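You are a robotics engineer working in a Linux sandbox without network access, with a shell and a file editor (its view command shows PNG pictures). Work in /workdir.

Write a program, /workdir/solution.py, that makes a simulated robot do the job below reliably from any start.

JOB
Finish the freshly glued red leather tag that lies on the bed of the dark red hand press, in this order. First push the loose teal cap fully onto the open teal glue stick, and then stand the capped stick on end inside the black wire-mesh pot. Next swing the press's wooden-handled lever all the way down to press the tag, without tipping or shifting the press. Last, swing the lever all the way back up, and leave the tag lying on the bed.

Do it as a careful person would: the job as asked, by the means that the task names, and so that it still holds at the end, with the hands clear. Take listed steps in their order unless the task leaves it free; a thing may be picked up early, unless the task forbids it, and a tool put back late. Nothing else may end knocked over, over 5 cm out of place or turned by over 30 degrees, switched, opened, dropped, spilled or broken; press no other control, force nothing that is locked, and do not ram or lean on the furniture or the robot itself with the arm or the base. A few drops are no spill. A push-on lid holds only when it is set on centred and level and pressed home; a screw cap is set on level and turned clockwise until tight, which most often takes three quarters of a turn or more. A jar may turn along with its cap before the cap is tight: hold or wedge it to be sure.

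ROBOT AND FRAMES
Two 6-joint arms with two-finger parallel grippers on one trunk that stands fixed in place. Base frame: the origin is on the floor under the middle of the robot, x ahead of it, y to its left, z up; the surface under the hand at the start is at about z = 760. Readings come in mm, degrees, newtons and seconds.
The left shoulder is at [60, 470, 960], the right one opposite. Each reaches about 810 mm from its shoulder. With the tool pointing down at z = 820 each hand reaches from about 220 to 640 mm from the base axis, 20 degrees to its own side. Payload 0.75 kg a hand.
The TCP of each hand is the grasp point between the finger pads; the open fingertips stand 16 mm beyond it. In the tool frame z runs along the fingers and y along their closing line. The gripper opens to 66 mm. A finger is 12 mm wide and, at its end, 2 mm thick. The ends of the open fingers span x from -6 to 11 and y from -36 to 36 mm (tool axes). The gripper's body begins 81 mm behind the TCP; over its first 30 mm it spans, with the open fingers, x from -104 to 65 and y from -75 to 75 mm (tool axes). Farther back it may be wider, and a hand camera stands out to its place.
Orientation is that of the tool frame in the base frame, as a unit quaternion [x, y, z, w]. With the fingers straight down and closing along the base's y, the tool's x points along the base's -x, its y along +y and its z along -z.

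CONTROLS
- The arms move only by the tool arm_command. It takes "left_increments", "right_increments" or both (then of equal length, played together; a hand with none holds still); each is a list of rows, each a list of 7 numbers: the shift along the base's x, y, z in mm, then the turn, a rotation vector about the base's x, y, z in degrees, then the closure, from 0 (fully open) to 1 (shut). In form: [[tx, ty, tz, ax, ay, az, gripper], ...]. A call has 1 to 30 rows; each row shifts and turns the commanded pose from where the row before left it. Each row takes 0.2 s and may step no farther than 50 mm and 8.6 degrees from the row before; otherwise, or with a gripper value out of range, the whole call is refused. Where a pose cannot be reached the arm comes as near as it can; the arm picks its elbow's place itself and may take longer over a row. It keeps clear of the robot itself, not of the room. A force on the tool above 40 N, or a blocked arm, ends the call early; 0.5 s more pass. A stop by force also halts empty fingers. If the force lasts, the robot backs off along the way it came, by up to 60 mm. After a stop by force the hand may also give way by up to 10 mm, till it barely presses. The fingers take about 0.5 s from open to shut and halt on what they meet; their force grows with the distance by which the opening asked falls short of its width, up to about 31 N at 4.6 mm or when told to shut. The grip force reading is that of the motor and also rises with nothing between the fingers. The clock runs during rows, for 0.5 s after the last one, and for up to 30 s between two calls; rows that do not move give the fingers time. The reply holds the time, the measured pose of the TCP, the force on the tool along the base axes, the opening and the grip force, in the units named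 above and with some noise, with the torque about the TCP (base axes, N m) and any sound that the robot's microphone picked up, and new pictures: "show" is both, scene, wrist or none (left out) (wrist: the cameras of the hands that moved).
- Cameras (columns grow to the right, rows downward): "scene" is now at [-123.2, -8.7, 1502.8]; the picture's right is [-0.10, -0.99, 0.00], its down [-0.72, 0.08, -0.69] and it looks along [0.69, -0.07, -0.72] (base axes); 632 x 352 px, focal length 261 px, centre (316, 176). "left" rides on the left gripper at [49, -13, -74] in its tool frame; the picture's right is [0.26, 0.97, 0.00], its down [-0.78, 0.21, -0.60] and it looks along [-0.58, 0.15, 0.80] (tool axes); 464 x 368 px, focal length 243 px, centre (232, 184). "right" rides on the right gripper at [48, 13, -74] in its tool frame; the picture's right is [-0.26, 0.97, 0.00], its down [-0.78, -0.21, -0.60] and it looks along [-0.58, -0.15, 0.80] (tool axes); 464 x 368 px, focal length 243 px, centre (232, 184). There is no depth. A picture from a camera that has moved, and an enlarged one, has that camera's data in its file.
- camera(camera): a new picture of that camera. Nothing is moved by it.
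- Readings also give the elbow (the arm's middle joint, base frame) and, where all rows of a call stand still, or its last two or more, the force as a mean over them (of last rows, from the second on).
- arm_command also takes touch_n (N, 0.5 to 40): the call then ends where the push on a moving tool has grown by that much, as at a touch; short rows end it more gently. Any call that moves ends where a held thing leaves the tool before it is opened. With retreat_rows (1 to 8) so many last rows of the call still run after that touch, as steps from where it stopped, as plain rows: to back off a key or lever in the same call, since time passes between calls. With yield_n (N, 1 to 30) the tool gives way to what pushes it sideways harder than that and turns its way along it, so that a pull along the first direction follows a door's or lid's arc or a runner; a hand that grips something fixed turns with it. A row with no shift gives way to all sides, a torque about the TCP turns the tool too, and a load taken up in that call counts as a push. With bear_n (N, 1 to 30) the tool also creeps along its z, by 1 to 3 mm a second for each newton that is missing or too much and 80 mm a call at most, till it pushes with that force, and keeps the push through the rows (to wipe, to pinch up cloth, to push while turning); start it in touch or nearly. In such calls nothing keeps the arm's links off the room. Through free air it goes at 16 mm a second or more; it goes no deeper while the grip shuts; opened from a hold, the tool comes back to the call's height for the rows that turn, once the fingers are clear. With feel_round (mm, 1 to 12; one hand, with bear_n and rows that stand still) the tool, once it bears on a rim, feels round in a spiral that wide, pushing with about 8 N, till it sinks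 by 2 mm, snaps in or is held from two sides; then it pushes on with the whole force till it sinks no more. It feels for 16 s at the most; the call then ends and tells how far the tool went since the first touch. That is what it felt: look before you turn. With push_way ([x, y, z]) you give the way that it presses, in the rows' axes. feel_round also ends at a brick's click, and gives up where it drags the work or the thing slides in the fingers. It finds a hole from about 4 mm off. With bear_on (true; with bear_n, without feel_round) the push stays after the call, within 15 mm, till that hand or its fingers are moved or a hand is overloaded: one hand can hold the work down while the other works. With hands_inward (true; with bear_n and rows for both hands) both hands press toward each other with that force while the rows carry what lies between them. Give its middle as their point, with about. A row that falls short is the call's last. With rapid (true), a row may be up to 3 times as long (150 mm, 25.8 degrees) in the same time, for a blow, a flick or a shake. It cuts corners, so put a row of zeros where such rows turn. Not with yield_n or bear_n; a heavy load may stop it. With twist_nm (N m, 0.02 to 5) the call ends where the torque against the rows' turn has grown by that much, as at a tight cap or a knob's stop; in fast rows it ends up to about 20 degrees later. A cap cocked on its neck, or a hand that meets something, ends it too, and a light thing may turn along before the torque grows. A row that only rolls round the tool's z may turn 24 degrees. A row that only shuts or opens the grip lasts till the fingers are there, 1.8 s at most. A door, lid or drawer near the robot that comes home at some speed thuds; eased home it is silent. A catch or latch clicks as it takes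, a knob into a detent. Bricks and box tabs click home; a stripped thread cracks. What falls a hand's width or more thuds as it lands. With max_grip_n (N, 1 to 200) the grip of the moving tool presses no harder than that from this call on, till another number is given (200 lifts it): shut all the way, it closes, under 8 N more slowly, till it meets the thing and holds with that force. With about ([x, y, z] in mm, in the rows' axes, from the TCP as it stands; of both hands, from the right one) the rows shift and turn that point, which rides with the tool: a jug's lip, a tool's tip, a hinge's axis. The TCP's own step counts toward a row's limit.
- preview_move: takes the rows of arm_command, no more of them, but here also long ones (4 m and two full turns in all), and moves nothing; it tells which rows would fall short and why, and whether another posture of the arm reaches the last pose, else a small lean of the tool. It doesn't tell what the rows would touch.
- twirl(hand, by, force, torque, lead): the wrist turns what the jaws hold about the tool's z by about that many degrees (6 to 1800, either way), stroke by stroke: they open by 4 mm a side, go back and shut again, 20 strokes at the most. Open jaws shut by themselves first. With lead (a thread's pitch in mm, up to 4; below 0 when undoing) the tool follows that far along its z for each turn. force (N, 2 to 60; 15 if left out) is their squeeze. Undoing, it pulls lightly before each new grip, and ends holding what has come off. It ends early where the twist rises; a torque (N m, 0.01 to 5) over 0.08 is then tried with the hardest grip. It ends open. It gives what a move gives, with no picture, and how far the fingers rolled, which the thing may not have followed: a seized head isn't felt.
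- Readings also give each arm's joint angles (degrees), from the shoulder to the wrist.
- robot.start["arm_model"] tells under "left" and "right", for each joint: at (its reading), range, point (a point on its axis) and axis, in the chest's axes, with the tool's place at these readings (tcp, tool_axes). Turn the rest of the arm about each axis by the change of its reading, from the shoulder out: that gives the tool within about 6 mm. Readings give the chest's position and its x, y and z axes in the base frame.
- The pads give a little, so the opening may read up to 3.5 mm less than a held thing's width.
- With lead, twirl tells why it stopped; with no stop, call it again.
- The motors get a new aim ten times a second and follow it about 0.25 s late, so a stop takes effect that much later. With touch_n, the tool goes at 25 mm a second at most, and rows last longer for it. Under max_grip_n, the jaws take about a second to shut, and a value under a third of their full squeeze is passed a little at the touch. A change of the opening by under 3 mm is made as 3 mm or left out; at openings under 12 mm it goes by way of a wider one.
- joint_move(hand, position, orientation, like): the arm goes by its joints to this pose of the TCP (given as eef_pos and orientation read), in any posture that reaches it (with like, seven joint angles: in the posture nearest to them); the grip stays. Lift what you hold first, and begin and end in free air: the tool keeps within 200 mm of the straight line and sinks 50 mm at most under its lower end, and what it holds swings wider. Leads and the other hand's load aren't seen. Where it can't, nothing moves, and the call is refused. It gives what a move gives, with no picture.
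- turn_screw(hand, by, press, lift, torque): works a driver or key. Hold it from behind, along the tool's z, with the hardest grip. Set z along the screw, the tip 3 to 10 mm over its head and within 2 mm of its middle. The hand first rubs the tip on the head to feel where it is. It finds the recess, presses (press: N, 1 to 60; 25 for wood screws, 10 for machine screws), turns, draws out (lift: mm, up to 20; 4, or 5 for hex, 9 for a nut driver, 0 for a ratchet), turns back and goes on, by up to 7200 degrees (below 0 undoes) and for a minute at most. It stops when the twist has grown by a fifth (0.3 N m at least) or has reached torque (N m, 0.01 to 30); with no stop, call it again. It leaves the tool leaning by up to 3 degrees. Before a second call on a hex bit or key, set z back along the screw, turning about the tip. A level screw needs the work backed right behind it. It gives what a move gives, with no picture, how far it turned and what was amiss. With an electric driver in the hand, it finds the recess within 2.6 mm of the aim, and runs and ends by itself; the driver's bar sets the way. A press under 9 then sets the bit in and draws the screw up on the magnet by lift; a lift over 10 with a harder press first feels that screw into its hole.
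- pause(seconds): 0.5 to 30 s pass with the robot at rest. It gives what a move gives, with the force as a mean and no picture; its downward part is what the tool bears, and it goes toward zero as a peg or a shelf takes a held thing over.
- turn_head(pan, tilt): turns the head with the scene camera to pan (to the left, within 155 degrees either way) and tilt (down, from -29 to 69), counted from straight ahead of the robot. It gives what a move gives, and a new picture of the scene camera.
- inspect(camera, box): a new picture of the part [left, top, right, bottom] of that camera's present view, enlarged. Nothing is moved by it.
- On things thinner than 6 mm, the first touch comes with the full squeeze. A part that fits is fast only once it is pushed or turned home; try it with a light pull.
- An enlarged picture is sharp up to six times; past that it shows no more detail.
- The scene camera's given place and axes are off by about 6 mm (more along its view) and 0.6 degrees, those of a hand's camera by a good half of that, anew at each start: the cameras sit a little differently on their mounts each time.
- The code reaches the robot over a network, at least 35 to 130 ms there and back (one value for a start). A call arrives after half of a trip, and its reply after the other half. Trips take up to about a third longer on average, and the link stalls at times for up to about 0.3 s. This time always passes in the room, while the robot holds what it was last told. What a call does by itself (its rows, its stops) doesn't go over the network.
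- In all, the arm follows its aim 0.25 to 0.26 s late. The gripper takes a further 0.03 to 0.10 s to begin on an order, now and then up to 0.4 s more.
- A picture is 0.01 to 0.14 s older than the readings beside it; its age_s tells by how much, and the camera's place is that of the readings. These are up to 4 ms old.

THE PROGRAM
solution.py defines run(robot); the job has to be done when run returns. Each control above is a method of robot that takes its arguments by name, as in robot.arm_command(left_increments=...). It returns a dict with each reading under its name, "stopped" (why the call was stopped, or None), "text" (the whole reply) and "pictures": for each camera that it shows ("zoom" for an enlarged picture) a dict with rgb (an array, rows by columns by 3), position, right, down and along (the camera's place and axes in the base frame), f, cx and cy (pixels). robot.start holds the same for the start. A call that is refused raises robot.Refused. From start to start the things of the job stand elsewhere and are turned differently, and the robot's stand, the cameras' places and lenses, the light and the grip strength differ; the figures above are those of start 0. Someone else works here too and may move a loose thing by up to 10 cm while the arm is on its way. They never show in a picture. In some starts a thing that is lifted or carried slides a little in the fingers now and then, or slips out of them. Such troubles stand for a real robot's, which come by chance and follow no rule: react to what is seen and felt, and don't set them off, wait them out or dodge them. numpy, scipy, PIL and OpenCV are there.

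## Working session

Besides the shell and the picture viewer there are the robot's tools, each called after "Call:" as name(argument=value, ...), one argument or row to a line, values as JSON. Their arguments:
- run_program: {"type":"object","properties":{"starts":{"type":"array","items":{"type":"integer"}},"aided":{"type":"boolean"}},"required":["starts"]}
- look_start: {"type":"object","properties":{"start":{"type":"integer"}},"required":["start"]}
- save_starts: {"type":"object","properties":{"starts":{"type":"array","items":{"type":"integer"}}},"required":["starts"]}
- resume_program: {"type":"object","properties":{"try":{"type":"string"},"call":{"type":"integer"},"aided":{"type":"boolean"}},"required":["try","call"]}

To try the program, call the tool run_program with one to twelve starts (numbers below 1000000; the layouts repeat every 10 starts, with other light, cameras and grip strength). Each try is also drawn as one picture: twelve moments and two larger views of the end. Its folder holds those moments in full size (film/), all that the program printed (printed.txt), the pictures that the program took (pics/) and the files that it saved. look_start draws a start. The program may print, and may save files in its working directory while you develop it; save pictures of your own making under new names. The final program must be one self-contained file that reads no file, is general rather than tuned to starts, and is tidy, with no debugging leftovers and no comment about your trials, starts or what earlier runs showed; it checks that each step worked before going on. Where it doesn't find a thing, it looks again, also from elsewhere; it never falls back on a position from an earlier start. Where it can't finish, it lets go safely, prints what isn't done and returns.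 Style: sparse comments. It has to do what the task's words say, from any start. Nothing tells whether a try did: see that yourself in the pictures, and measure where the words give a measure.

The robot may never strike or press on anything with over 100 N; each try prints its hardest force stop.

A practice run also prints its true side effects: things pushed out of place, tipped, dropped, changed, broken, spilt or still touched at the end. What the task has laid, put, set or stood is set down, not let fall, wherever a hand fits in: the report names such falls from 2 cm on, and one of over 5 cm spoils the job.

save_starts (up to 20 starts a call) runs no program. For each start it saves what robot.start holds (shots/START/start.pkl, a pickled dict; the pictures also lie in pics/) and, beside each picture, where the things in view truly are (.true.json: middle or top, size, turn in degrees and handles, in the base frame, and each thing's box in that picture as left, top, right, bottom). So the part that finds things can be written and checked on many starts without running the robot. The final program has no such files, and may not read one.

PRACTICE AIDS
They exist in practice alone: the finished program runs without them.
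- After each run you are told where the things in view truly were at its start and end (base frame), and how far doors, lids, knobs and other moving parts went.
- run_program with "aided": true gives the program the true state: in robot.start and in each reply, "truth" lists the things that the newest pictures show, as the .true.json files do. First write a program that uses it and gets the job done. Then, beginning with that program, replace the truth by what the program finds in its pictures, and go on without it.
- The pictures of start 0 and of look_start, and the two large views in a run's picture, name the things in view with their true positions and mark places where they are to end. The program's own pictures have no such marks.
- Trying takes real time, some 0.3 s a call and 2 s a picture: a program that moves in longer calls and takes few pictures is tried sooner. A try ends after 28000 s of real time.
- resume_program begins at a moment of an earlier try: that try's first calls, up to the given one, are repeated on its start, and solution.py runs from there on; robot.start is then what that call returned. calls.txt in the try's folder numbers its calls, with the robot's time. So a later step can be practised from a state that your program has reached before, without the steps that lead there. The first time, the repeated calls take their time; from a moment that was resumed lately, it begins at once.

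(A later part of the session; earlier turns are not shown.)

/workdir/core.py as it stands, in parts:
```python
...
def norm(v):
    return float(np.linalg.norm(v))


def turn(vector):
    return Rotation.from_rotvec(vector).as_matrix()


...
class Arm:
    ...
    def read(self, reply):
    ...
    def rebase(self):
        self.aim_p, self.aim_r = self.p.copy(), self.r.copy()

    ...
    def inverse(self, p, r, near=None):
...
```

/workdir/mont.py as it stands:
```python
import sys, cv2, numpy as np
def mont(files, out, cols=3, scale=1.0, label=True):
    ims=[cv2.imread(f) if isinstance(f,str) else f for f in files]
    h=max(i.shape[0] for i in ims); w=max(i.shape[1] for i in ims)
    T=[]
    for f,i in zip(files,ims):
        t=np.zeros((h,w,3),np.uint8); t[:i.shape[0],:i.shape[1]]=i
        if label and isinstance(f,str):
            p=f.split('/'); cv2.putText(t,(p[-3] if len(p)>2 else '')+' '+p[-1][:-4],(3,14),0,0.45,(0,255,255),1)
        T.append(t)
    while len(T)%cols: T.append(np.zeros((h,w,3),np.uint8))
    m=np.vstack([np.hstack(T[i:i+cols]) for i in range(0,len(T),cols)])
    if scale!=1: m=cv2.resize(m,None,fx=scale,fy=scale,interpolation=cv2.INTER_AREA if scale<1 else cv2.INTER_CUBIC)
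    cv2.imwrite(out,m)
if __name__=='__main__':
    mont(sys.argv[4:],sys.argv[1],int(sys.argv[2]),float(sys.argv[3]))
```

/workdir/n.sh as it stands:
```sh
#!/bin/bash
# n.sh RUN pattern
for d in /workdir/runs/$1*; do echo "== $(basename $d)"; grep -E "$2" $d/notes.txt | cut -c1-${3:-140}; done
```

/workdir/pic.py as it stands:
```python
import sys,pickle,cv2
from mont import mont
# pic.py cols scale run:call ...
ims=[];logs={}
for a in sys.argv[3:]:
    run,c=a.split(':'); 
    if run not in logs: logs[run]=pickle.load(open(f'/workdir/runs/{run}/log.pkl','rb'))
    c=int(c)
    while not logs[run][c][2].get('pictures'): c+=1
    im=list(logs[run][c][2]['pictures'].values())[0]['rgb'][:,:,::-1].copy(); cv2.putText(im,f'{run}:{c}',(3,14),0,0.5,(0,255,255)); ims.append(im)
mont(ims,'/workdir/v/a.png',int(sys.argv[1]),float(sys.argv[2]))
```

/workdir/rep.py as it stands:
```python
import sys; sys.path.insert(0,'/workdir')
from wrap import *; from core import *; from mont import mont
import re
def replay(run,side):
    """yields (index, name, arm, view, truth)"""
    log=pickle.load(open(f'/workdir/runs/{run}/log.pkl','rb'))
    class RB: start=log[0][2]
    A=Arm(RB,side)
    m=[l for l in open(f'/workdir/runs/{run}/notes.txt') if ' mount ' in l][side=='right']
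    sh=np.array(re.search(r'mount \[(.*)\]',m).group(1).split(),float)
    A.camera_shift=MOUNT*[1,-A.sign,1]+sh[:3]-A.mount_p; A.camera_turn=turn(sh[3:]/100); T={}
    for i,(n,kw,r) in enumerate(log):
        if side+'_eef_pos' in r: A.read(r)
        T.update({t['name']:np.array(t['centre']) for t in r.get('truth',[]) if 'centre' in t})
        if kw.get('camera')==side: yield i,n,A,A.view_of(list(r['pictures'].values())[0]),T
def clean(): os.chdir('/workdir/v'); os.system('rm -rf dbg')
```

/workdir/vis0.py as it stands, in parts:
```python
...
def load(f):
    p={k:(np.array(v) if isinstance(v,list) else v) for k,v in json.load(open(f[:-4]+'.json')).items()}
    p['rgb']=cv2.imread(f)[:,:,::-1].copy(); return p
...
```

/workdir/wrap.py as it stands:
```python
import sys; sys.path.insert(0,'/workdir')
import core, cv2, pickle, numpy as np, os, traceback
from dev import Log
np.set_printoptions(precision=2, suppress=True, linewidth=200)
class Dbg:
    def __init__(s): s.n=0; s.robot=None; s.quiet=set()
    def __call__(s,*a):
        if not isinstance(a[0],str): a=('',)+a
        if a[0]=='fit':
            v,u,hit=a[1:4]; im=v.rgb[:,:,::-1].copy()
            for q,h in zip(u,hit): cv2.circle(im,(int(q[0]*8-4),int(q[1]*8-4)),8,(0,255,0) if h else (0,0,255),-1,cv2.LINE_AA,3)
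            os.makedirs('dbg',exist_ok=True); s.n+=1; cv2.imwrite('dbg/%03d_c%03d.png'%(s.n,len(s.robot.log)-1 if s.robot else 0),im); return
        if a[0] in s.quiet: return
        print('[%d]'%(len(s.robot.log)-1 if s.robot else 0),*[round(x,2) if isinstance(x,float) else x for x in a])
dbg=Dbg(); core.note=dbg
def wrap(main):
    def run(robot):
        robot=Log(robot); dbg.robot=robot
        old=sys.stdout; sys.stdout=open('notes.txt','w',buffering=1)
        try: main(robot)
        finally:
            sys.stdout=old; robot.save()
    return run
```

View /workdir/v/a.png

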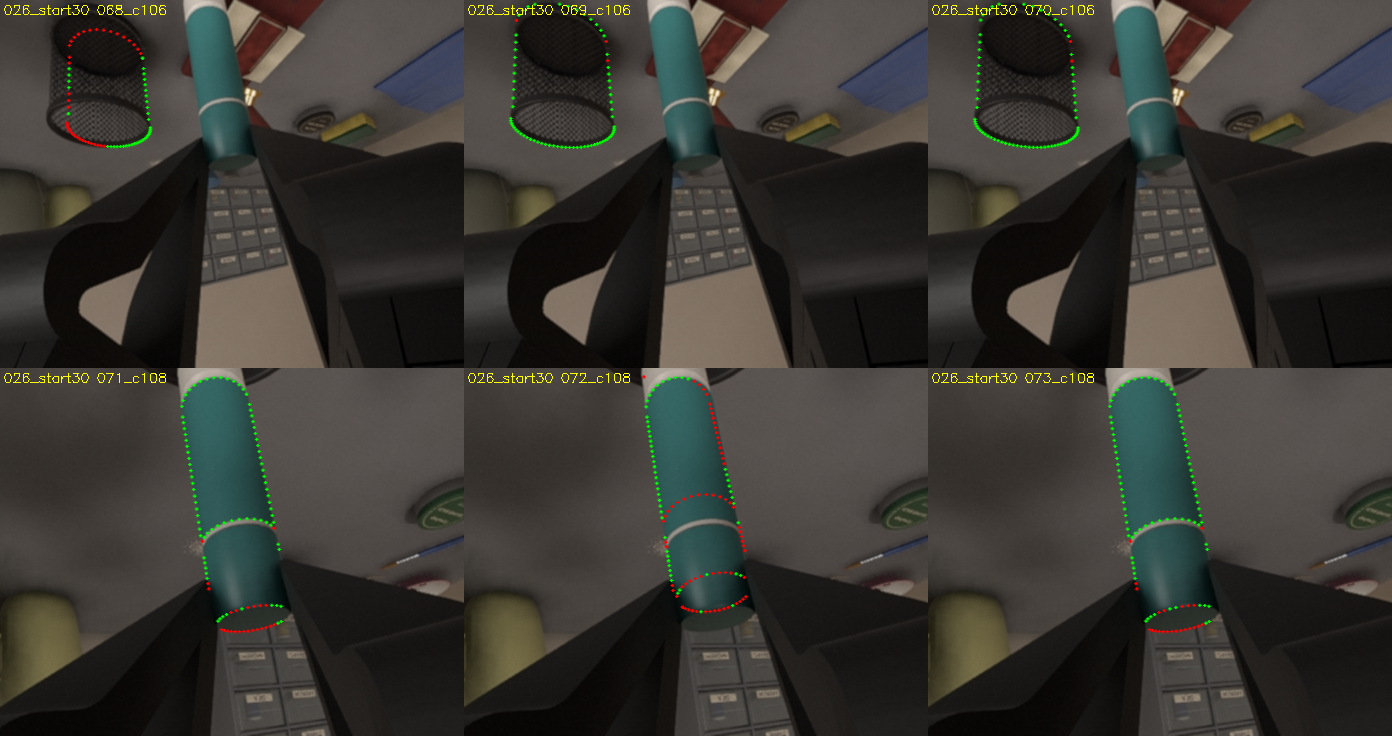

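```bash
cd /workdir && (./n.sh 025 'follow pot|hold' 100; ./n.sh 026 'follow pot|hold' 100) | awk '/==/{n=0} {n++; if(n<10) print}' | cut -c1-95; grep -E 'rel|Trying' runs/026_start32/notes.txt | cut -c1-100 | head -26
```

```text
== 025_start21
[8] hold right 12 [40.4780918160347, 58.52342285795097]
[60] hold right 24 [58.05656026808483, 40.537814882168675]
[81] follow pot [517.8  -76.66 754.05] [1.74 0.43] [1.   1.   0.94]
[84] follow pot [517.72 -74.73 760.43] [1.74 0.41] [0. 1. 0.]
[87] follow pot [518.01 -74.7  760.55] [1.76 0.37] [0. 1. 0.]
[93] follow pot [519.78 -74.68 759.61] [1.86 0.29] [0. 1. 0.]
[98] follow pot [521.39 -74.76 759.24] [2.07 0.09] [0.33 0.96 0.  ]
== 025_start23
[8] hold right 12 [40.911918235021396, 43.72851154510302]
[55] hold right 30 [43.33587617786709, 35.97204578786979]
[76] follow pot [590.96 -89.77 763.17] [-0.75  0.77] [0.8  0.75 1.  ]
[79] follow pot [591.81 -92.18 761.77] [-0.75  0.77] [0. 1. 0.]
[84] follow pot [591.11 -91.71 761.66] [-0.76  0.78] [0. 1. 0.]
[90] follow pot [590.16 -90.6  761.13] [-0.79  0.84] [0. 1. 0.]
[96] follow pot [590.   -89.43 760.64] [-0.86  1.01] [0. 1. 0.]
== 025_start25
[8] hold right 12 [41.87413230152237, 58.963065381222115]
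[63] hold left 30 [-55.12897027324676, -43.290746433175634]
[83] follow pot [532.34   1.83 768.37] [-1.6   0.57] [0.9 0.5 1. ]
[107] hold left 30 [-54.94189804152358, -43.292351305006996]
[127] follow pot [532.62   2.03 768.42] [-1.58  0.54] [0.9  0.58 1.  ]
[152] hold left 35 [-55.020193960606576, -43.292654118460945]
[170] follow pot [532.55   2.68 769.16] [-1.73  0.42] [1.   0.92 1.  ]
[173] follow pot [538.18   8.58 766.01] [-1.73  0.43] [0. 1. 0.]
== 025_start27
[8] hold right 12 [48.52172573783059, 59.046835740730046]
[58] hold left 35 [-64.08271293553298, -28.293946632385765]
[78] follow pot [646.56 157.25 758.42] [-0.39 -0.95] [0.85 0.97 0.  ]
[81] follow pot [651.02 156.99 761.8 ] [-0.39 -0.97] [0. 1. 0.]
[87] follow pot [651.42 156.82 761.94] [-0.4  -0.98] [0. 1. 0.]
[92] follow pot [650.08 155.99 761.66] [-0.48 -1.06] [0. 1. 0.]
[96] follow pot [649.68 155.38 761.24] [-0.5  -1.08] [0.33 0.96 0.  ]
== 025_start28
[8] hold right 12 [42.04695605344434, 51.989886412402136]
[61] hold right 12 [51.42126025319545, 48.17736425470522]
[80] follow pot [443.77 -41.48 759.19] [ 1.19 -1.23] [1.   0.42 0.93]
[104] hold right 12 [51.30337139545822, 48.17853778376796]
[129] follow pot [443.71 -41.58 759.02] [ 1.21 -1.26] [1.   0.25 0.86]
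[154] hold right 12 [51.380003632534894, 48.1800811545344]
[174] follow pot [443.41 -41.3  759.83] [ 1.22 -1.21] [1.   0.33 0.88]
[198] hold right 12 [51.58515834843349, 48.1782589153224]
== 026_start30
[8] hold right 12 [41.43536879818575, 45.179369806871904]
[86] hold right 40 [45.09450300788136, 41.25411796604093]
[106] follow pot [566.58 -48.01 750.88] [2.87 2.22] [0.95 1.   0.93]
[109] follow pot [562.91 -38.39 753.33] [2.87 2.22] [0.   0.33 0.  ]
[132] hold right 40 [44.954889751871924, 41.252427959942295]
[149] follow pot [566.95 -47.99 751.02] [2.88 2.06] [0.95 1.   0.94]
[152] follow pot [562.73 -38.11 753.52] [2.89 2.06] [0.   0.42 0.  ]
[175] hold right 40 [34.94865390609706, 41.252867961948574]
== 026_start32
[8] hold right 12 [40.893660743178586, 41.76425777434734]
[131] hold right 12 [41.15801882092105, 41.76425777434734]
[224] hold right 35 [41.544724300318734, 41.539440349328835]
[243] follow pot [561.97 -19.26 761.07] [-0.67 -1.02] [1.   1.   0.94]
[246] follow pot [565.65 -19.44 764.25] [-0.67 -1.02] [0. 1. 0.]
[252] follow pot [565.9  -20.04 764.25] [-0.67 -1.03] [0. 1. 0.]
[258] follow pot [565.87 -21.19 763.41] [-0.65 -1.1 ] [0. 1. 0.]
[264] follow pot [565.96 -22.23 762.46] [-0.31 -1.33] [0.5 1.  0. ]
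== 026_start34
[8] hold right 12 [35.773482429827425, 48.774644277804654]
[62] hold right 24 [47.93915928149058, 39.634230183005315]
[81] follow pot [ 518.23 -107.64  751.06] [1.92 2.49] [0.69 1.   0.  ]
[84] follow pot [ 508.22 -108.83  756.42] [1.92 2.48] [0. 1. 0.]
[89] follow pot [ 507.89 -108.3   755.58] [1.94 2.42] [0. 1. 0.]
[94] follow pot [ 509.08 -106.71  754.49] [2.42 2.18] [0.33 1.   0.  ]
[99] follow pot [ 511.09 -105.33  754.3 ] [2.35 2.1 ] [0.62 0.88 0.  ]
== 026_start36
[8] hold right 12 [46.544370158464304, 61.87547645434243]
[60] hold left 30 [-55.215121104009135, -46.70387698231533]
[81] follow pot [508.28  -1.39 761.76] [-0.34 -0.12] [0.9  1.   0.88]
[84] follow pot [510.23   0.65 760.04] [-0.36 -0.15] [0. 1. 0.]
[88] follow pot [510.38   0.59 759.69] [-0.39 -0.18] [0. 1. 0.]
[93] follow pot [510.03   1.83 760.34] [-0.71 -0.84] [0.17 1.   0.  ]
[97] follow pot [509.25  -0.19 760.47] [-0.37  0.23] [0.5 1.  0. ]
== 026_start38
[8] hold right 12 [39.85146538475468, 49.84320827497668]
[69] hold right 12 [49.24967803703897, 46.23385430613806]
== 026_start39
[8] hold right 12 [40.524558614459664, 50.52877236624595]
[117] hold right 40 [40.271861332880945, 39.94087750581689]
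[133] follow pot [583.22 -45.59 755.12] [-0.06  1.66] [1.   1.   0.94]
[136] follow pot [582.35 -42.76 755.08] [-0.06  1.66] [0.   0.33 0.  ]
[159] hold right 40 [40.22446468718994, 39.93814972665249]
[178] follow pot [583.61 -45.93 755.02] [-0.03  1.74] [1. 1. 1.]
[181] follow pot [580.96 -42.94 757.02] [-0.03  1.74] [0.   0.58 0.  ]
[205] hold right 40 [40.295748797598506, 39.94070311238147]
== 026_start41
[8] hold right 12 [39.51011687844882, 58.05380206563676]
[58] hold right 24 [57.77810189584741, 39.705267158385674]
[78] follow pot [517.52 -75.61 755.29] [1.92 0.69] [0.78 1.   0.6 ]
[81] follow pot [517.64 -74.7  759.99] [1.93 0.67] [0. 1. 0.]
[85] follow pot [517.79 -75.14 759.97] [1.94 0.62] [0. 1. 0.]
[90] follow pot [519.56 -75.3  759.36] [2.07 0.51] [0. 1. 0.]
[94] follow pot [520.78 -75.23 759.19] [2.28 0.35] [0.17 1.   0.  ]
== 026_start45
[8] hold right 12 [39.81094692724469, 57.474460290478774]
[73] hold left 35 [-55.60587259006294, -43.27550706665462]
[92] follow pot [547.07   0.47 760.76] [-1.16  1.51] [0.45 0.8  0.67]
[95] follow pot [538.12   7.85 764.92] [-1.16  1.51] [0.   0.92 0.  ]
[99] follow pot [538.27   7.29 764.63] [-1.17  1.5 ] [0. 1. 0.]
[104] follow pot [538.66  12.33 763.79] [-2.45 -1.63] [0.   0.81 0.  ]
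[108] follow pot [536.99   7.78 763.35] [-1.41  1.04] [0.   0.85 0.  ]
[34] rel 84.08 [0.41 1.47] 0.37 0.91 1.0 [-0.37 -1.7 ] -5.5
[38] rel 76.21 [-1.97 -0.52] 0.5 0.91 0.98 [-0.32 -1.66] 3.3
[42] rel 77.71 [-1.63 -0.45] 0.46 0.93 1.0 [-0.33 -1.71] -4.2
[46] rel 79.68 [-0.32  0.86] 0.11 0.89 1.0 [-0.36 -1.68] 0.6
[48] rel 73.99 [0.38 1.49] 0.16 0.91 1.0 [-0.01 -1.57] 4.3
[52] rel 74.39 [-0.36 -0.36] 1.07 0.89 1.0 [-0.45 -1.99] -5.3
[55] rel 77.54 [-0.31  0.01] 0.59 0.91 0.98 [-0.42 -1.67] 2.2
[57] rel 74.98 [0.57 0.4 ] 0.51 0.89 1.0 [-0.39 -1.69] -0.9
[61] rel 75.56 [-1.86 -0.15] 0.63 0.92 0.98 [-0.36 -1.72] -5.9
[63] rel 77.05 [-0.82  0.36] 0.65 0.93 0.95 [-0.39 -1.71] -6.4
[65] rel 73.94 [-0.17  0.85] 0.7 0.91 1.0 [-0.36 -1.68] 0.7
[69] rel 78.0 [-0.16  1.23] 0.29 0.92 1.0 [-0.34 -1.7 ] -1.9
[73] rel 77.34 [-0.73 -0.24] 0.27 0.92 0.98 [-0.38 -1.67] -4.8
[75] rel 72.86 [0.12 0.38] 0.3 0.91 1.0 [-0.27 -1.63] -0.2
[79] rel 76.09 [-0.81  0.25] 0.29 0.92 0.98 [-0.36 -1.68] -2.7
[81] rel 73.92 [-0.46  1.26] 0.49 0.92 1.0 [-0.28 -1.59] 0.4
[85] rel 76.27 [-0.88 -0.44] 0.41 0.92 0.98 [-0.42 -1.72] -2.6
[87] rel 74.47 [0.51 0.84] 0.44 0.92 0.98 [-0.34 -1.62] 1.3
[91] rel 75.11 [ 0.24 -1.42] 0.26 0.91 0.98 [-0.4  -1.66] -7.5
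[95] rel 76.25 [-1.05 -0.01] 0.17 0.88 1.0 [-0.35 -1.66] -4.4
[97] rel 74.82 [0.01 0.48] 0.17 0.91 1.0 [-0.29 -1.54] 0.6
[101] rel 72.57 [-1.51 -0.31] 0.65 0.91 0.95 [-0.41 -1.68] -8.4
[105] rel 76.54 [-1.39 -0.13] 0.13 0.91 0.98 [-0.38 -1.69] -0.3
[108] rel 77.34 [-0.88 -0.04] 0.05 0.93 0.98 [-0.35 -1.68] 2.4
Trying again: the cap did not come in line with the stick.
[161] rel 78.59 [-1.02  1.24] 0.75 0.89 1.0 [-0.45 -1.84] -3.1
```

```bash
cd /workdir && cat > v/t1.py <<'E'
import pickle,sys,numpy as np
log=pickle.load(open(f'/workdir/runs/{sys.argv[1]}/log.pkl','rb'))
for i in range(int(sys.argv[2]),int(sys.argv[3])):
    n,kw,r=log[i]
    if n!='arm_command': continue
    s='right' if 'right_increments' in kw else 'left'
    rows=np.array(kw[s+'_increments'])
    print(i,len(rows),np.round(rows[:,:6].sum(0),1),{k:v for k,v in kw.items() if 'incr' not in k and k!='push_way'},r[s+'_eef_pos'],r[s+'_wrist_force'],r.get('heard'))
    if 'bear_n' in kw: print('    ',r['text'].split('clock')[0][:600].replace('\n',' '), '|', [ (k,v) for k,v in r.items() if not k.startswith(('left','right','chest','pictures','truth','text','head'))])
E
python3 v/t1.py 026_start38 43 61
```

```text
43 3 [ -1.9   2.3 -10.5  -0.7   0.6   0.4] {} [353.4, -111.7, 847.0] [-9.4, -12.2, 1.7] None
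45 3 [0. 0. 0. 0. 0. 0.] {'bear_n': 11, 'feel_round': 2.5} [356.4, -107.9, 837.1] [0.7, 1.8, 1.9] None
      | [('stopped', 'stopped in row 3 (right hand): it sank and bears again, or is held from two sides; the commanded pose is now the measured one'), ('clock', 53.5), ('the right tool went since the first touch', [-0.5, -1.0, -0.8]), ('stopped in row 3 (right hand)', 'it sank and bears again, or is held from two sides; the commanded pose is now the measured one')]
46 1 [ 4.2  5.5  3.7  0.2 -1.2 -0.2] {} [359.9, -104.7, 841.2] [-6.5, -9.5, 1.6] None
48 1 [-0.9 -3.9  4.4  0.2 -0.1 -0.3] {} [358.8, -106.9, 839.0] [9.1, 10.9, -3.0] None
49 1 [-1.2  0.1  1.   0.  -0.   0.1] {} [358.5, -107.6, 838.6] [10.2, 13.0, -4.1] None
50 3 [0. 0. 0. 0. 0. 0.] {'bear_n': 12, 'feel_round': 2.5} [365.5, -100.8, 837.5] [2.9, 5.1, 14.7] None
      | [('stopped', None), ('clock', 74.7), ('the right tool went since the first touch', [3.3, 1.8, -0.4])]
51 1 [11.  11.1 -4.8  2.1 -2.5 -0.8] {} [373.6, -93.6, 837.4] [-10.3, -10.5, 18.8] None
53 1 [-2.6 -6.5  7.1  0.3 -0.2 -0.4] {} [372.2, -96.5, 837.1] [5.2, 9.8, 12.9] None
54 1 [-3.1 -2.2 -0.2 -0.2  0.2  0.1] {} [371.7, -97.5, 836.9] [6.7, 10.6, 11.8] None
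55 3 [0. 0. 0. 0. 0. 0.] {'bear_n': 14, 'feel_round': 2.5} [368.5, -100.0, 837.2] [-0.9, 0.2, 11.7] snap
      | [('stopped', None), ('clock', 95.4), ('the right tool went since the first touch', [-3.0, -2.3, 0.2]), ('heard', 'snap')]
56 1 [ 8.5  9.8 -7.   2.2 -2.5  0.2] {} [376.9, -92.2, 837.3] [-7.9, -9.4, 19.4] pop
58 1 [-1.2 -5.5  5.2  0.2 -0.  -0.3] {} [376.6, -93.7, 837.2] [6.3, 8.9, 15.2] None
59 1 [-1.7 -3.2 -1.4 -0.3  0.2 -0.1] {} [375.7, -95.0, 837.1] [7.9, 10.6, 14.0] None
60 2 [0. 0. 0. 0. 0. 0.] {} [376.9, -94.8, 837.9] [1.9, 1.7, 1.2] None
```

```bash
cd /workdir && python3 - <<'E'
import pickle
log=pickle.load(open('/workdir/runs/026_start38/log.pkl','rb'))
print(log[50][2]['text'][:1500])
E
for r in runs/02[3-6]*; do grep -E '^\[[0-9]+\] push' $r/notes.txt | tr '\n' ' '; echo $r; done | cut -c1-160
```

```text
clock: 74.7
left_eef_pos: [260.8, 332.3, 1102.4]
left_orientation: [0.17, 0.985, -0.005, -0.005]
left_wrist_force: [0.1, 0.2, 0.6]
left_mean force: [0.1, -0.76, 0.56]
left_moment: [0.02, -0.04, 0.01]
left_finger_gap: 65.9
left_grasp_force: 0.1
left_joint angles: [33.8, -21.2, 0.0, 103.4, 0.7, 98.1, 14.3]
left_elbow: [15.8, 498.8, 1261.0]
right_eef_pos: [365.5, -100.8, 837.5]
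right_orientation: [-0.414, 0.898, 0.059, 0.136]
right_wrist_force: [2.9, 5.1, 14.7]
right_mean force: [0.29, 1.08, 12.44]
right_moment: [0.07, 0.21, 0.03]
right_finger_gap: 18.7
right_grasp_force: 21.9
right_joint angles: [50.7, 24.8, 0.0, 101.8, -1.3, 36.5, 2.1]
right_elbow: [174.1, -330.9, 1207.1]
right joints allow a turn about the tool's z of: [170.0, -170.0]
the right tool went since the first touch: [3.3, 1.8, -0.4]
chest position: [-0.3, 0.1, 960.0]
chest axes: [[1.0, 0.0, 0.0003], [0.0, 1.0, 0.0], [-0.0003, 0.0, 1.0]]
head pan, tilt: [0.0, 50.1]
runs/023_start20
runs/024_start20
[46] push 11 [] [50] push 12 ['snap'] runs/025_start21
[45] push 11 ['snap'] runs/025_start23
runs/025_start25
[46] push 11 ['snap'] runs/025_start27
[49] push 11 ['snap'] runs/025_start28
[76] push 11 ['snap'] runs/026_start30
[214] push 11 ['snap'] runs/026_start32
[47] push 11 [] [50] push 12 ['snap'] runs/026_start34
[48] push 11 ['snap'] runs/026_start36
[47] push 11 [] [52] push 12 [] [57] push 14 ['snap', 'pop'] runs/026_start38
[107] push 11 ['snap'] runs/026_start39
[46] push 11 ['snap'] runs/026_start41
[63] push 11 ['snap'] runs/026_start45
```

```bash
cd /workdir && cat > v/t2.py <<'E'
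import sys; sys.path.insert(0,'/workdir')
from rep import *
np.set_printoptions(precision=2,suppress=True,linewidth=200)
log=pickle.load(open(f'/workdir/runs/{sys.argv[1]}/log.pkl','rb'))
class RB: start=log[0][2]
A=Arm(RB,'right')
for i,(n,kw,r) in enumerate(log[1:int(sys.argv[3])],1):
    if 'right_eef_pos' in r and n=='arm_command':
        q0=A.inverse(A.p,A.r); A.read(r)
        if 'right_increments' not in kw: continue
        c0=A.inverse(A.aim_p,A.aim_r)
        for row in kw['right_increments']:
            A.aim_p=A.aim_p+row[:3]; A.aim_r=turn(np.radians(row[3:6]))@A.aim_r
        if r['stopped'] or 'bear_n' in kw: A.rebase()
        c=A.inverse(A.aim_p,A.aim_r); q=A.inverse(A.p,A.r)
        if i>=int(sys.argv[2]): print(i,'B' if 'bear_n' in kw else ' ','dc',np.degrees(c-c0),'dq',np.degrees(q-q0),'lag',np.degrees(c-q),r['right_wrist_force'])
E
python3 v/t2.py 026_start38 33 61; python3 v/t2.py 026_start34 41 56
```

```text
35   dc [-0.44  3.15 -0.58  0.16  0.03 -0.06] dq [-0.14  2.   -0.4   0.1  -0.1  -0.01] lag [ 0.54  1.09 -1.41 -1.72  0.04  1.75] [-9.8, -11.2, 0.9]
36   dc [ 0.45 -2.58  2.12 -1.01 -2.57  1.05] dq [ 0.21 -0.16  1.16 -0.72 -2.31  0.71] lag [ 0.77 -1.34 -0.45 -2.   -0.22  2.1 ] [12.9, 13.6, -4.5]
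37   dc [-0.12 -0.37  0.29  0.3   0.3  -0.4 ] dq [ 0.01 -0.59  0.58 -0.14 -0.21  0.05] lag [ 0.64 -1.12 -0.74 -1.57  0.3   1.65] [12.1, 13.3, -4.0]
39   dc [-0.23  2.68 -1.    0.2  -0.08 -0.07] dq [ 0.02  0.47 -0.36  0.13  0.11 -0.01] lag [ 0.39  1.1  -1.39 -1.49  0.1   1.59] [-8.4, -9.6, 1.5]
40   dc [-0.1   0.02  0.02  0.    0.   -0.  ] dq [ 0.    0.03 -0.03 -0.02 -0.01  0.12] lag [ 0.29  1.09 -1.34 -1.47  0.11  1.48] [-8.0, -7.8, 2.5]
41   dc [-0.1  -0.03  0.05  0.    0.   -0.  ] dq [-0.17  0.03 -0.09 -0.08  0.11 -0.23] lag [ 0.35  1.03 -1.2  -1.39  0.    1.7 ] [-7.7, -8.1, 2.9]
43   dc [ 0.35  1.6  -0.48  0.02 -0.17 -0.01] dq [ 0.16  1.34 -0.13  0.06 -0.23  0.17] lag [ 0.54  1.29 -1.55 -1.43  0.06  1.52] [-9.4, -12.2, 1.7]
45 B dc [-0.57 -0.23  2.34  1.58 -3.62 -1.65] dq [-0.03  1.06  0.79  0.15 -3.56 -0.13] lag [0. 0. 0. 0. 0. 0.] [0.7, 1.8, 1.9]
46   dc [ 0.42  0.29 -1.2  -1.43  0.06  1.52] dq [ 0.33  0.02 -0.89 -1.51  0.3   1.36] lag [ 0.09  0.26 -0.31  0.08 -0.23  0.15] [-6.5, -9.5, 1.6]
48   dc [-0.23 -1.12  0.96  0.09 -0.08  0.03] dq [-0.06 -0.02  0.5  -0.04 -0.22  0.23] lag [-0.09 -0.84  0.15  0.21 -0.09 -0.05] [9.1, 10.9, -3.0]
49   dc [ 0.12 -0.24  0.17  0.   -0.   -0.  ] dq [-0.05 -0.02  0.12  0.1   0.01 -0.12] lag [ 0.08 -1.05  0.21  0.12 -0.1   0.06] [10.2, 13.0, -4.1]
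50 B dc [-0.24  1.32  0.3  -0.15 -3.93  0.53] dq [-0.15  0.27  0.51 -0.03 -4.03  0.6 ] lag [0. 0. 0. 0. 0. 0.] [2.9, 5.1, 14.7]
51   dc [ 0.2   1.7  -0.98 -1.81 -3.88  2.28] dq [-0.04  0.54 -0.15 -0.81 -3.29  0.76] lag [ 0.24  1.16 -0.83 -1.   -0.59  1.53] [-10.3, -10.5, 18.8]
53   dc [-0.25 -1.91  1.77  0.02 -0.2   0.11] dq [-0.03 -0.5   1.02 -0.32 -0.72  0.6 ] lag [ 0.02 -0.25 -0.08 -0.66 -0.07  1.04] [5.2, 9.8, 12.9]
54   dc [ 0.12 -0.43  0.72  0.   -0.01 -0.  ] dq [-0.02 -0.17  0.38 -0.06 -0.3  -0.07] lag [ 0.15 -0.51  0.26 -0.59  0.22  1.11] [6.7, 10.6, 11.8]
55 B dc [-0.04 -0.15  0.86  0.52 -0.8  -1.34] dq [ 0.11 -0.66  1.12 -0.07 -0.57 -0.23] lag [0. 0. 0. 0. 0. 0.] [-0.9, 0.2, 11.7]
56   dc [ 0.15  1.68 -0.19 -1.45 -4.75  1.1 ] dq [ 0.02  0.57  0.08 -1.43 -4.03  1.41] lag [ 0.13  1.12 -0.27 -0.02 -0.72 -0.31] [-7.9, -9.4, 19.4]
58   dc [-0.34 -1.4   1.27  0.25 -0.08 -0.21] dq [ 0.01 -0.27  0.62 -0.58 -0.63  0.86] lag [-0.22 -0.02  0.38  0.81 -0.17 -1.38] [6.3, 8.9, 15.2]
59   dc [-0.08 -0.24  0.62 -0.   -0.    0.  ] dq [-0.01 -0.22  0.41 -0.08 -0.2   0.17] lag [-0.3  -0.03  0.59  0.88  0.03 -1.55] [7.9, 10.6, 14.0]
60   dc [0. 0. 0. 0. 0. 0.] dq [-0.02 -0.03 -0.04 -0.45 -0.17  0.08] lag [-0.28  0.    0.63  1.32  0.21 -1.63] [1.9, 1.7, 1.2]
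41   dc [-0.17 -0.07  0.15 -0.    0.    0.  ] dq [-0.1  -0.04  0.2   0.09 -0.05 -0.26] lag [ 0.2  -1.26 -0.26 -1.12  0.25  1.23] [9.7, 10.8, -3.2]
43   dc [ 0.06  3.   -1.17  0.06  0.05 -0.04] dq [-0.02  1.16 -0.45 -0.03  0.05  0.  ] lag [ 0.28  0.58 -0.98 -1.03  0.24  1.18] [-10.7, -10.9, 0.7]
45 B dc [-0.3   0.74  1.29  1.08 -3.41 -1.37] dq [-0.03  1.32  0.3   0.06 -3.16 -0.19] lag [0. 0. 0. 0. 0. 0.] [2.9, 2.0, -1.5]
46   dc [ 0.28 -0.42 -0.63 -1.03  0.24  1.18] dq [ 0.07 -0.02 -0.36 -0.71  0.48  1.12] lag [ 0.21 -0.4  -0.27 -0.31 -0.23  0.06] [-3.8, -5.4, -2.7]
48 B dc [-0.14  0.48  1.12 -0.01 -3.28  0.01] dq [ 0.07  0.08  0.85 -0.33 -3.51  0.08] lag [0. 0. 0. 0. 0. 0.] [3.7, 2.0, 3.3]
49   dc [ 0.28 -0.42 -0.63 -1.03  0.24  1.18] dq [ 0.24 -0.   -0.41 -1.31  0.33  1.58] lag [ 0.04 -0.41 -0.23  0.28 -0.09 -0.39] [-5.0, -6.6, -3.6]
51   dc [-0.33  1.18 -0.92  0.17 -0.12 -0.14] dq [ 0.01 -0.07 -0.46  0.11 -0.14 -0.22] lag [-0.31  0.84 -0.69  0.34 -0.07 -0.32] [-10.0, -9.5, 2.2]
52   dc [-0.2   0.22 -0.    0.   -0.   -0.  ] dq [-0.35  0.22 -0.18  0.32 -0.16 -0.08] lag [-0.16  0.83 -0.51  0.02  0.09 -0.23] [-10.4, -10.6, 1.9]
53   dc [0. 0. 0. 0. 0. 0.] dq [-0.07 -0.01  0.01  0.02 -0.01 -0.09] lag [-0.09  0.83 -0.52 -0.01  0.1  -0.15] [1.4, 1.0, 0.8]
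54   dc [0. 0. 0. 0. 0. 0.] dq [0. 0. 0. 0. 0. 0.] lag [-0.09  0.83 -0.52 -0.01  0.1  -0.15] [0.9, 1.5, 0.0]
55   dc [ 0.05 -2.87  0.99  0.02 -0.01 -0.09] dq [-0.05 -0.34  0.05 -0.1   0.08 -0.11] lag [ 0.01 -1.69  0.41  0.11  0.01 -0.13] [10.5, 11.9, -5.9]
```

```bash
cd /workdir && cat > solution.py <<'E'
import sys; sys.path.insert(0,'/workdir')
import numpy as np
def run(robot):
    def show(n,r):
        t={x['name']:(x['centre'],x.get('tilt')) for x in r.get('truth',[]) if 'glue' in x['name']}
        print(n,r['clock'],r['right_eef_pos'],r['right_joint angles'],r['right_wrist_force'],r.get('heard'),r['stopped'],t)
    r=robot.start; show('start',r)
    r=robot.pause(seconds=0.5); show('pause',r)
    try:
        r=robot.joint_move(hand='right',position=r['right_eef_pos'],orientation=r['right_orientation'],like=r['right_joint angles']); show('joint',r)
    except robot.Refused as e: print('refused',e)
    r=robot.pause(seconds=0.5); show('pause',r)
    r=robot.arm_command(right_increments=[[0,0,0,0,0,0,1]]*2); show('zero',r)
    r=robot.arm_command(right_increments=[[0,0,-3,0,0,0,1]]*2,touch_n=1); show('touch',r)
    r=robot.pause(seconds=0.5); show('pause',r)
E
```

```text
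(no output)
```

Call:
resume_program(
  try="runs/026_start38",
  call=50,
  aided=true,
)

```text
start 38: the program ran to its end; ended at 81 s after 6 calls; force stops 0; side effects: glue stick/cap is still touched; picture: runs/027_start38/film.png
truly, at the start (base frame, mm): glue stick middle [353.0, -113.0, 797.0], turned 70.0 degrees; tool pot middle [454.0, -46.0, 809.0], turned 67.0 degrees; press lever middle [491.0, 100.0, 902.0], turned to -48.0 degrees (shut -48.0, open 1.0); glue cap middle [430.0, -150.0, 770.0], turned -90.0 degrees; red leather blank middle [498.0, 100.0, 791.0], turned -90.0 degrees; embossing press middle [467.0, 100.0, 792.0], turned -90.0 degrees; torn envelope middle [547.0, -190.0, 782.0], turned -90.0 degrees; purple gem jar middle [542.0, -247.0, 782.0], turned -90.0 degrees; topaz gem jar middle [562.0, -247.0, 782.0], turned -90.0 degrees
truly, at the end (base frame, mm): glue stick middle [363.0, -102.0, 797.0], turned 78.0 degrees; tool pot middle [454.0, -46.0, 809.0], turned 67.0 degrees; press lever middle [491.0, 100.0, 902.0], turned to -48.0 degrees (shut -48.0, open 1.0); glue cap middle [363.0, -101.0, 830.0], turned -77.0 degrees; embossing press middle [467.0, 100.0, 792.0], turned -90.0 degrees; red leather blank middle [498.0, 100.0, 791.0], turned -90.0 degrees; seed bead bag middle [634.0, -188.0, 788.0], turned -90.0 degrees; bead organiser middle [601.0, -300.0, 787.0], turned -90.0 degrees; red eyelet setter middle [724.0, -192.0, 842.0], turned -90.0 degrees; bronze flower snap box middle [633.0, -355.0, 773.0], turned -90.0 degrees; black star snap box middle [663.0, -355.0, 790.0], turned -90.0 degrees; microfibre cloth middle [387.0, 483.0, 763.0], its own corners [[265.0, 609.0, 763.0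], [260.0, 370.0, 764.0], [502.0, 363.0, 763.0], [506.0, 601.0, 763.0]], 100% lying open; teal eyelet setter middle [743.0, -227.0, 858.0], turned 99.0 degrees; yellow eyelet setter middle [715.0, -338.0, 840.0], turned -90.0 degrees; moonstone envelope middle [649.0, -410.0, 777.0], turned -90.0 degrees; organiser lid middle [751.0, -301.0, 854.0], turned to 144.1 degrees (shut 0.0, open 144.0)
truly, parts that move: press lever turns from -48 (shut) to 1 (open) degrees: -48 at the start, -48 to -48 on the way, -48 at the end; organiser lid turns from 0 (shut) to 144 (open) degrees: 144.1 at the start, 144.1 to 144.1 on the way, 144.1 at the end
start 74.7 [365.5, -100.9, 837.2] [50.7, 24.8, 0.0, 101.8, -1.3, 36.5, 2.1] [3.5, 6.3, 13.6] None None {'glue stick': ([362.0, -102.0, 797.0], 3), 'glue cap': ([363.0, -101.0, 830.0], 4)}
pause 75.8 [365.4, -101.1, 837.1] [50.7, 24.8, 0.0, 101.8, -1.3, 36.5, 2.2] [3.3, 5.4, 14.3] None None {'glue stick': ([362.0, -102.0, 797.0], 3), 'glue cap': ([363.0, -102.0, 830.0], 4)}
joint 76.6 [364.8, -101.0, 837.3] [50.7, 24.8, 0.0, 101.8, -1.2, 36.5, 2.1] [-0.9, -0.7, 9.6] None None {'glue stick': ([362.0, -102.0, 797.0], 3), 'glue cap': ([362.0, -101.0, 830.0], 3)}
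pause 77.7 [364.9, -100.9, 837.4] [50.7, 24.8, 0.0, 101.8, -1.2, 36.5, 2.1] [-0.3, -1.4, 8.0] None None {'glue stick': ([362.0, -102.0, 797.0], 3), 'glue cap': ([362.0, -101.0, 830.0], 3)}
zero 78.6 [364.9, -100.9, 837.5] [50.7, 24.8, 0.0, 101.8, -1.2, 36.5, 2.1] [-0.3, -0.7, 8.7] None None {'glue stick': ([362.0, -102.0, 797.0], 2), 'glue cap': ([362.0, -101.0, 830.0], 3)}
touch 79.7 [365.5, -100.2, 837.5] [50.7, 24.8, 0.0, 101.8, -1.3, 36.3, 2.1] [1.3, 1.1, 1.5] None stopped in row 2 (right hand): the force on the tool changed by as much as was asked; the commanded pose now lies on the row's line, as far along as the tool got {'glue stick': ([363.0, -102.0, 797.0], 3), 'glue cap': ([363.0, -101.0, 830.0], 4)}
pause 80.7 [365.6, -100.2, 837.7] [50.7, 24.8, 0.0, 101.8, -1.3, 36.3, 2.1] [2.1, 1.3, 1.3] None None {'glue stick': ([363.0, -102.0, 797.0], 3), 'glue cap': ([363.0, -101.0, 830.0], 4)}
```

```bash
cd /workdir && grep -E '^\[1(0[4-9]|1[0-9]|2[0-4])\] identify' runs/026_start38/notes.txt | cut -c1-220; python3 pic.py 3 1.0 026_start38:106 026_start38:107 026_start38:108 026_start38:121 026_start38:122 026_start38:123
```

```text
[107] identify [('open stick', -0.02, 0), ('open stick', -0.1, 0)]
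[111] identify [('open stick', -0.05, 0), ('open stick', -0.07, 0)]
[112] identify []
[113] identify []
[114] identify [('cap', 0.29, 1), ('cap', 0.72, 0), ('cap', 0.7, 0), ('open stick', 0.09, 0)]
[118] identify [('open stick', -0.07, 0), ('open stick', 0.18, 0)]
[119] identify [('cap', 0.25, 1), ('cap', 0.55, 0), ('cap', 0.67, 0), ('open stick', 0.13, 0)]
[123] identify [('cap', 0.29, 1), ('cap', 0.59, 0), ('cap', 0.55, 0), ('open stick', 0.05, 1)]
[124] identify [('cap', 0.48, 1), ('cap', 0.1, 0), ('cap', 0.02, 0), ('open stick', 0.84, 1)]
```

View /workdir/v/a.png

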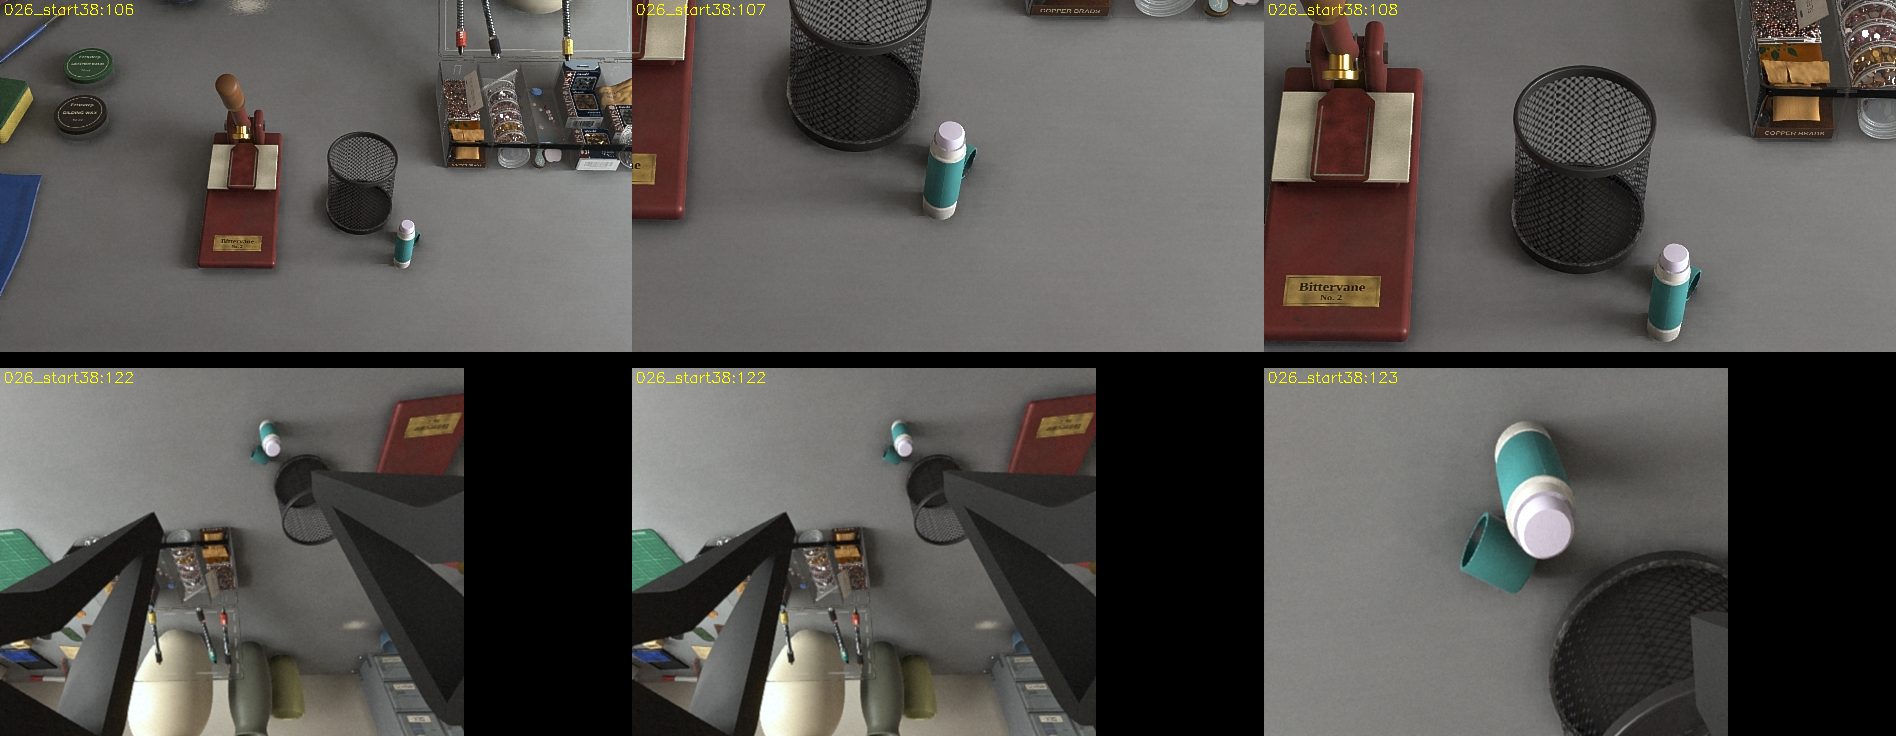

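```bash
cd /workdir && cat > v/t3.py <<'E'
import pickle,glob,numpy as np,sys
from scipy.spatial.transform import Rotation as R
for d in sorted(glob.glob('/workdir/runs/'+(sys.argv[1] if sys.argv[1:] else '')+'*')):
    try: log=pickle.load(open(d+'/log.pkl','rb'))
    except Exception: continue
    last={}; out=[]; inh={}
    for i,(n,kw,r) in enumerate(log):
        if not isinstance(r,dict) or 'right_eef_pos' not in r: continue
        for t in r.get('truth',[]):
            nm=t['name']
            if nm not in('glue cap','glue stick','tool pot','embossing press','red leather blank'): continue
            c=np.array(t['centre'])
            near=[s for s in('left','right') if np.linalg.norm(np.array(r[s+'_eef_pos'])-c)<90]
            if nm in last and np.linalg.norm(c-last[nm][0])>12 and not near and not last[nm][1] and c[2]<835 and last[nm][0][2]<835: out.append((i,nm,last[nm][0].astype(int).tolist(),c.astype(int).tolist()))
            last[nm]=(c,near)
        for s in('left','right'):
            g=r[s+'_finger_gap']; 
            if 16<inh.get(s,0)<22 and g<10: out.append((i,s,'gap',inh[s],g))
            inh[s]=g
        h=r.get('heard')
        if h and ('thud' in h): out.append((i,h))
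    print(d.split('/')[-1],len(log),out if out else '',end=' ; ')
E
python3 v/t3.py | cut -c1-4000
```

```text
004_start0 50 [(46, 'right', 'gap', 20.0, 0.0)] ; 005_start0 26  ; 005_start1 26  ; 005_start4 26  ; 006_start0 3  ; 007_start0 45  ; 008_start0 45  ; 009_start1 42  ; 010_start0 88  ; 011_start0 5  ; 012_start0 16  ; 013_start0 6  ; 014_start0 77 [(28, 'left', 'gap', 21.6, 0.0), (73, 'red leather blank', [503, 96, 802], [498, 96, 791]), (73, 'embossing press', [473, 94, 808], [467, 94, 792])] ; 015_start0 54 [(31, 'thud')] ; 016_start0 21  ; 017_start0 9  ; 018_start0 7  ; 019_start0 152 [(138, 'thud')] ; 020_start10 159 [(146, 'thud')] ; 020_start13 26  ; 020_start17 29  ; 021_start20 616  ; 021_start21 488  ; 021_start23 874  ; 021_start25 440 [(319, 'glue stick', [358, 18, 797], [377, 53, 770])] ; 021_start27 104  ; 021_start28 470  ; 022_start20 7  ; 023_start20 139  ; 024_start20 16  ; 025_start21 149 [(134, 'thud')] ; 025_start23 147 [(133, 'thud')] ; 025_start25 234 [(219, 'thud')] ; 025_start27 151 [(136, 'thud')] ; 025_start28 329  ; 026_start30 358  ; 026_start32 314 [(298, 'thud')] ; 026_start34 154 [(139, 'thud')] ; 026_start36 147 [(132, 'thud')] ; 026_start38 208  ; 026_start39 403  ; 026_start41 147 [(131, 'thud')] ; 026_start45 157 [(142, 'thud')] ; 
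```

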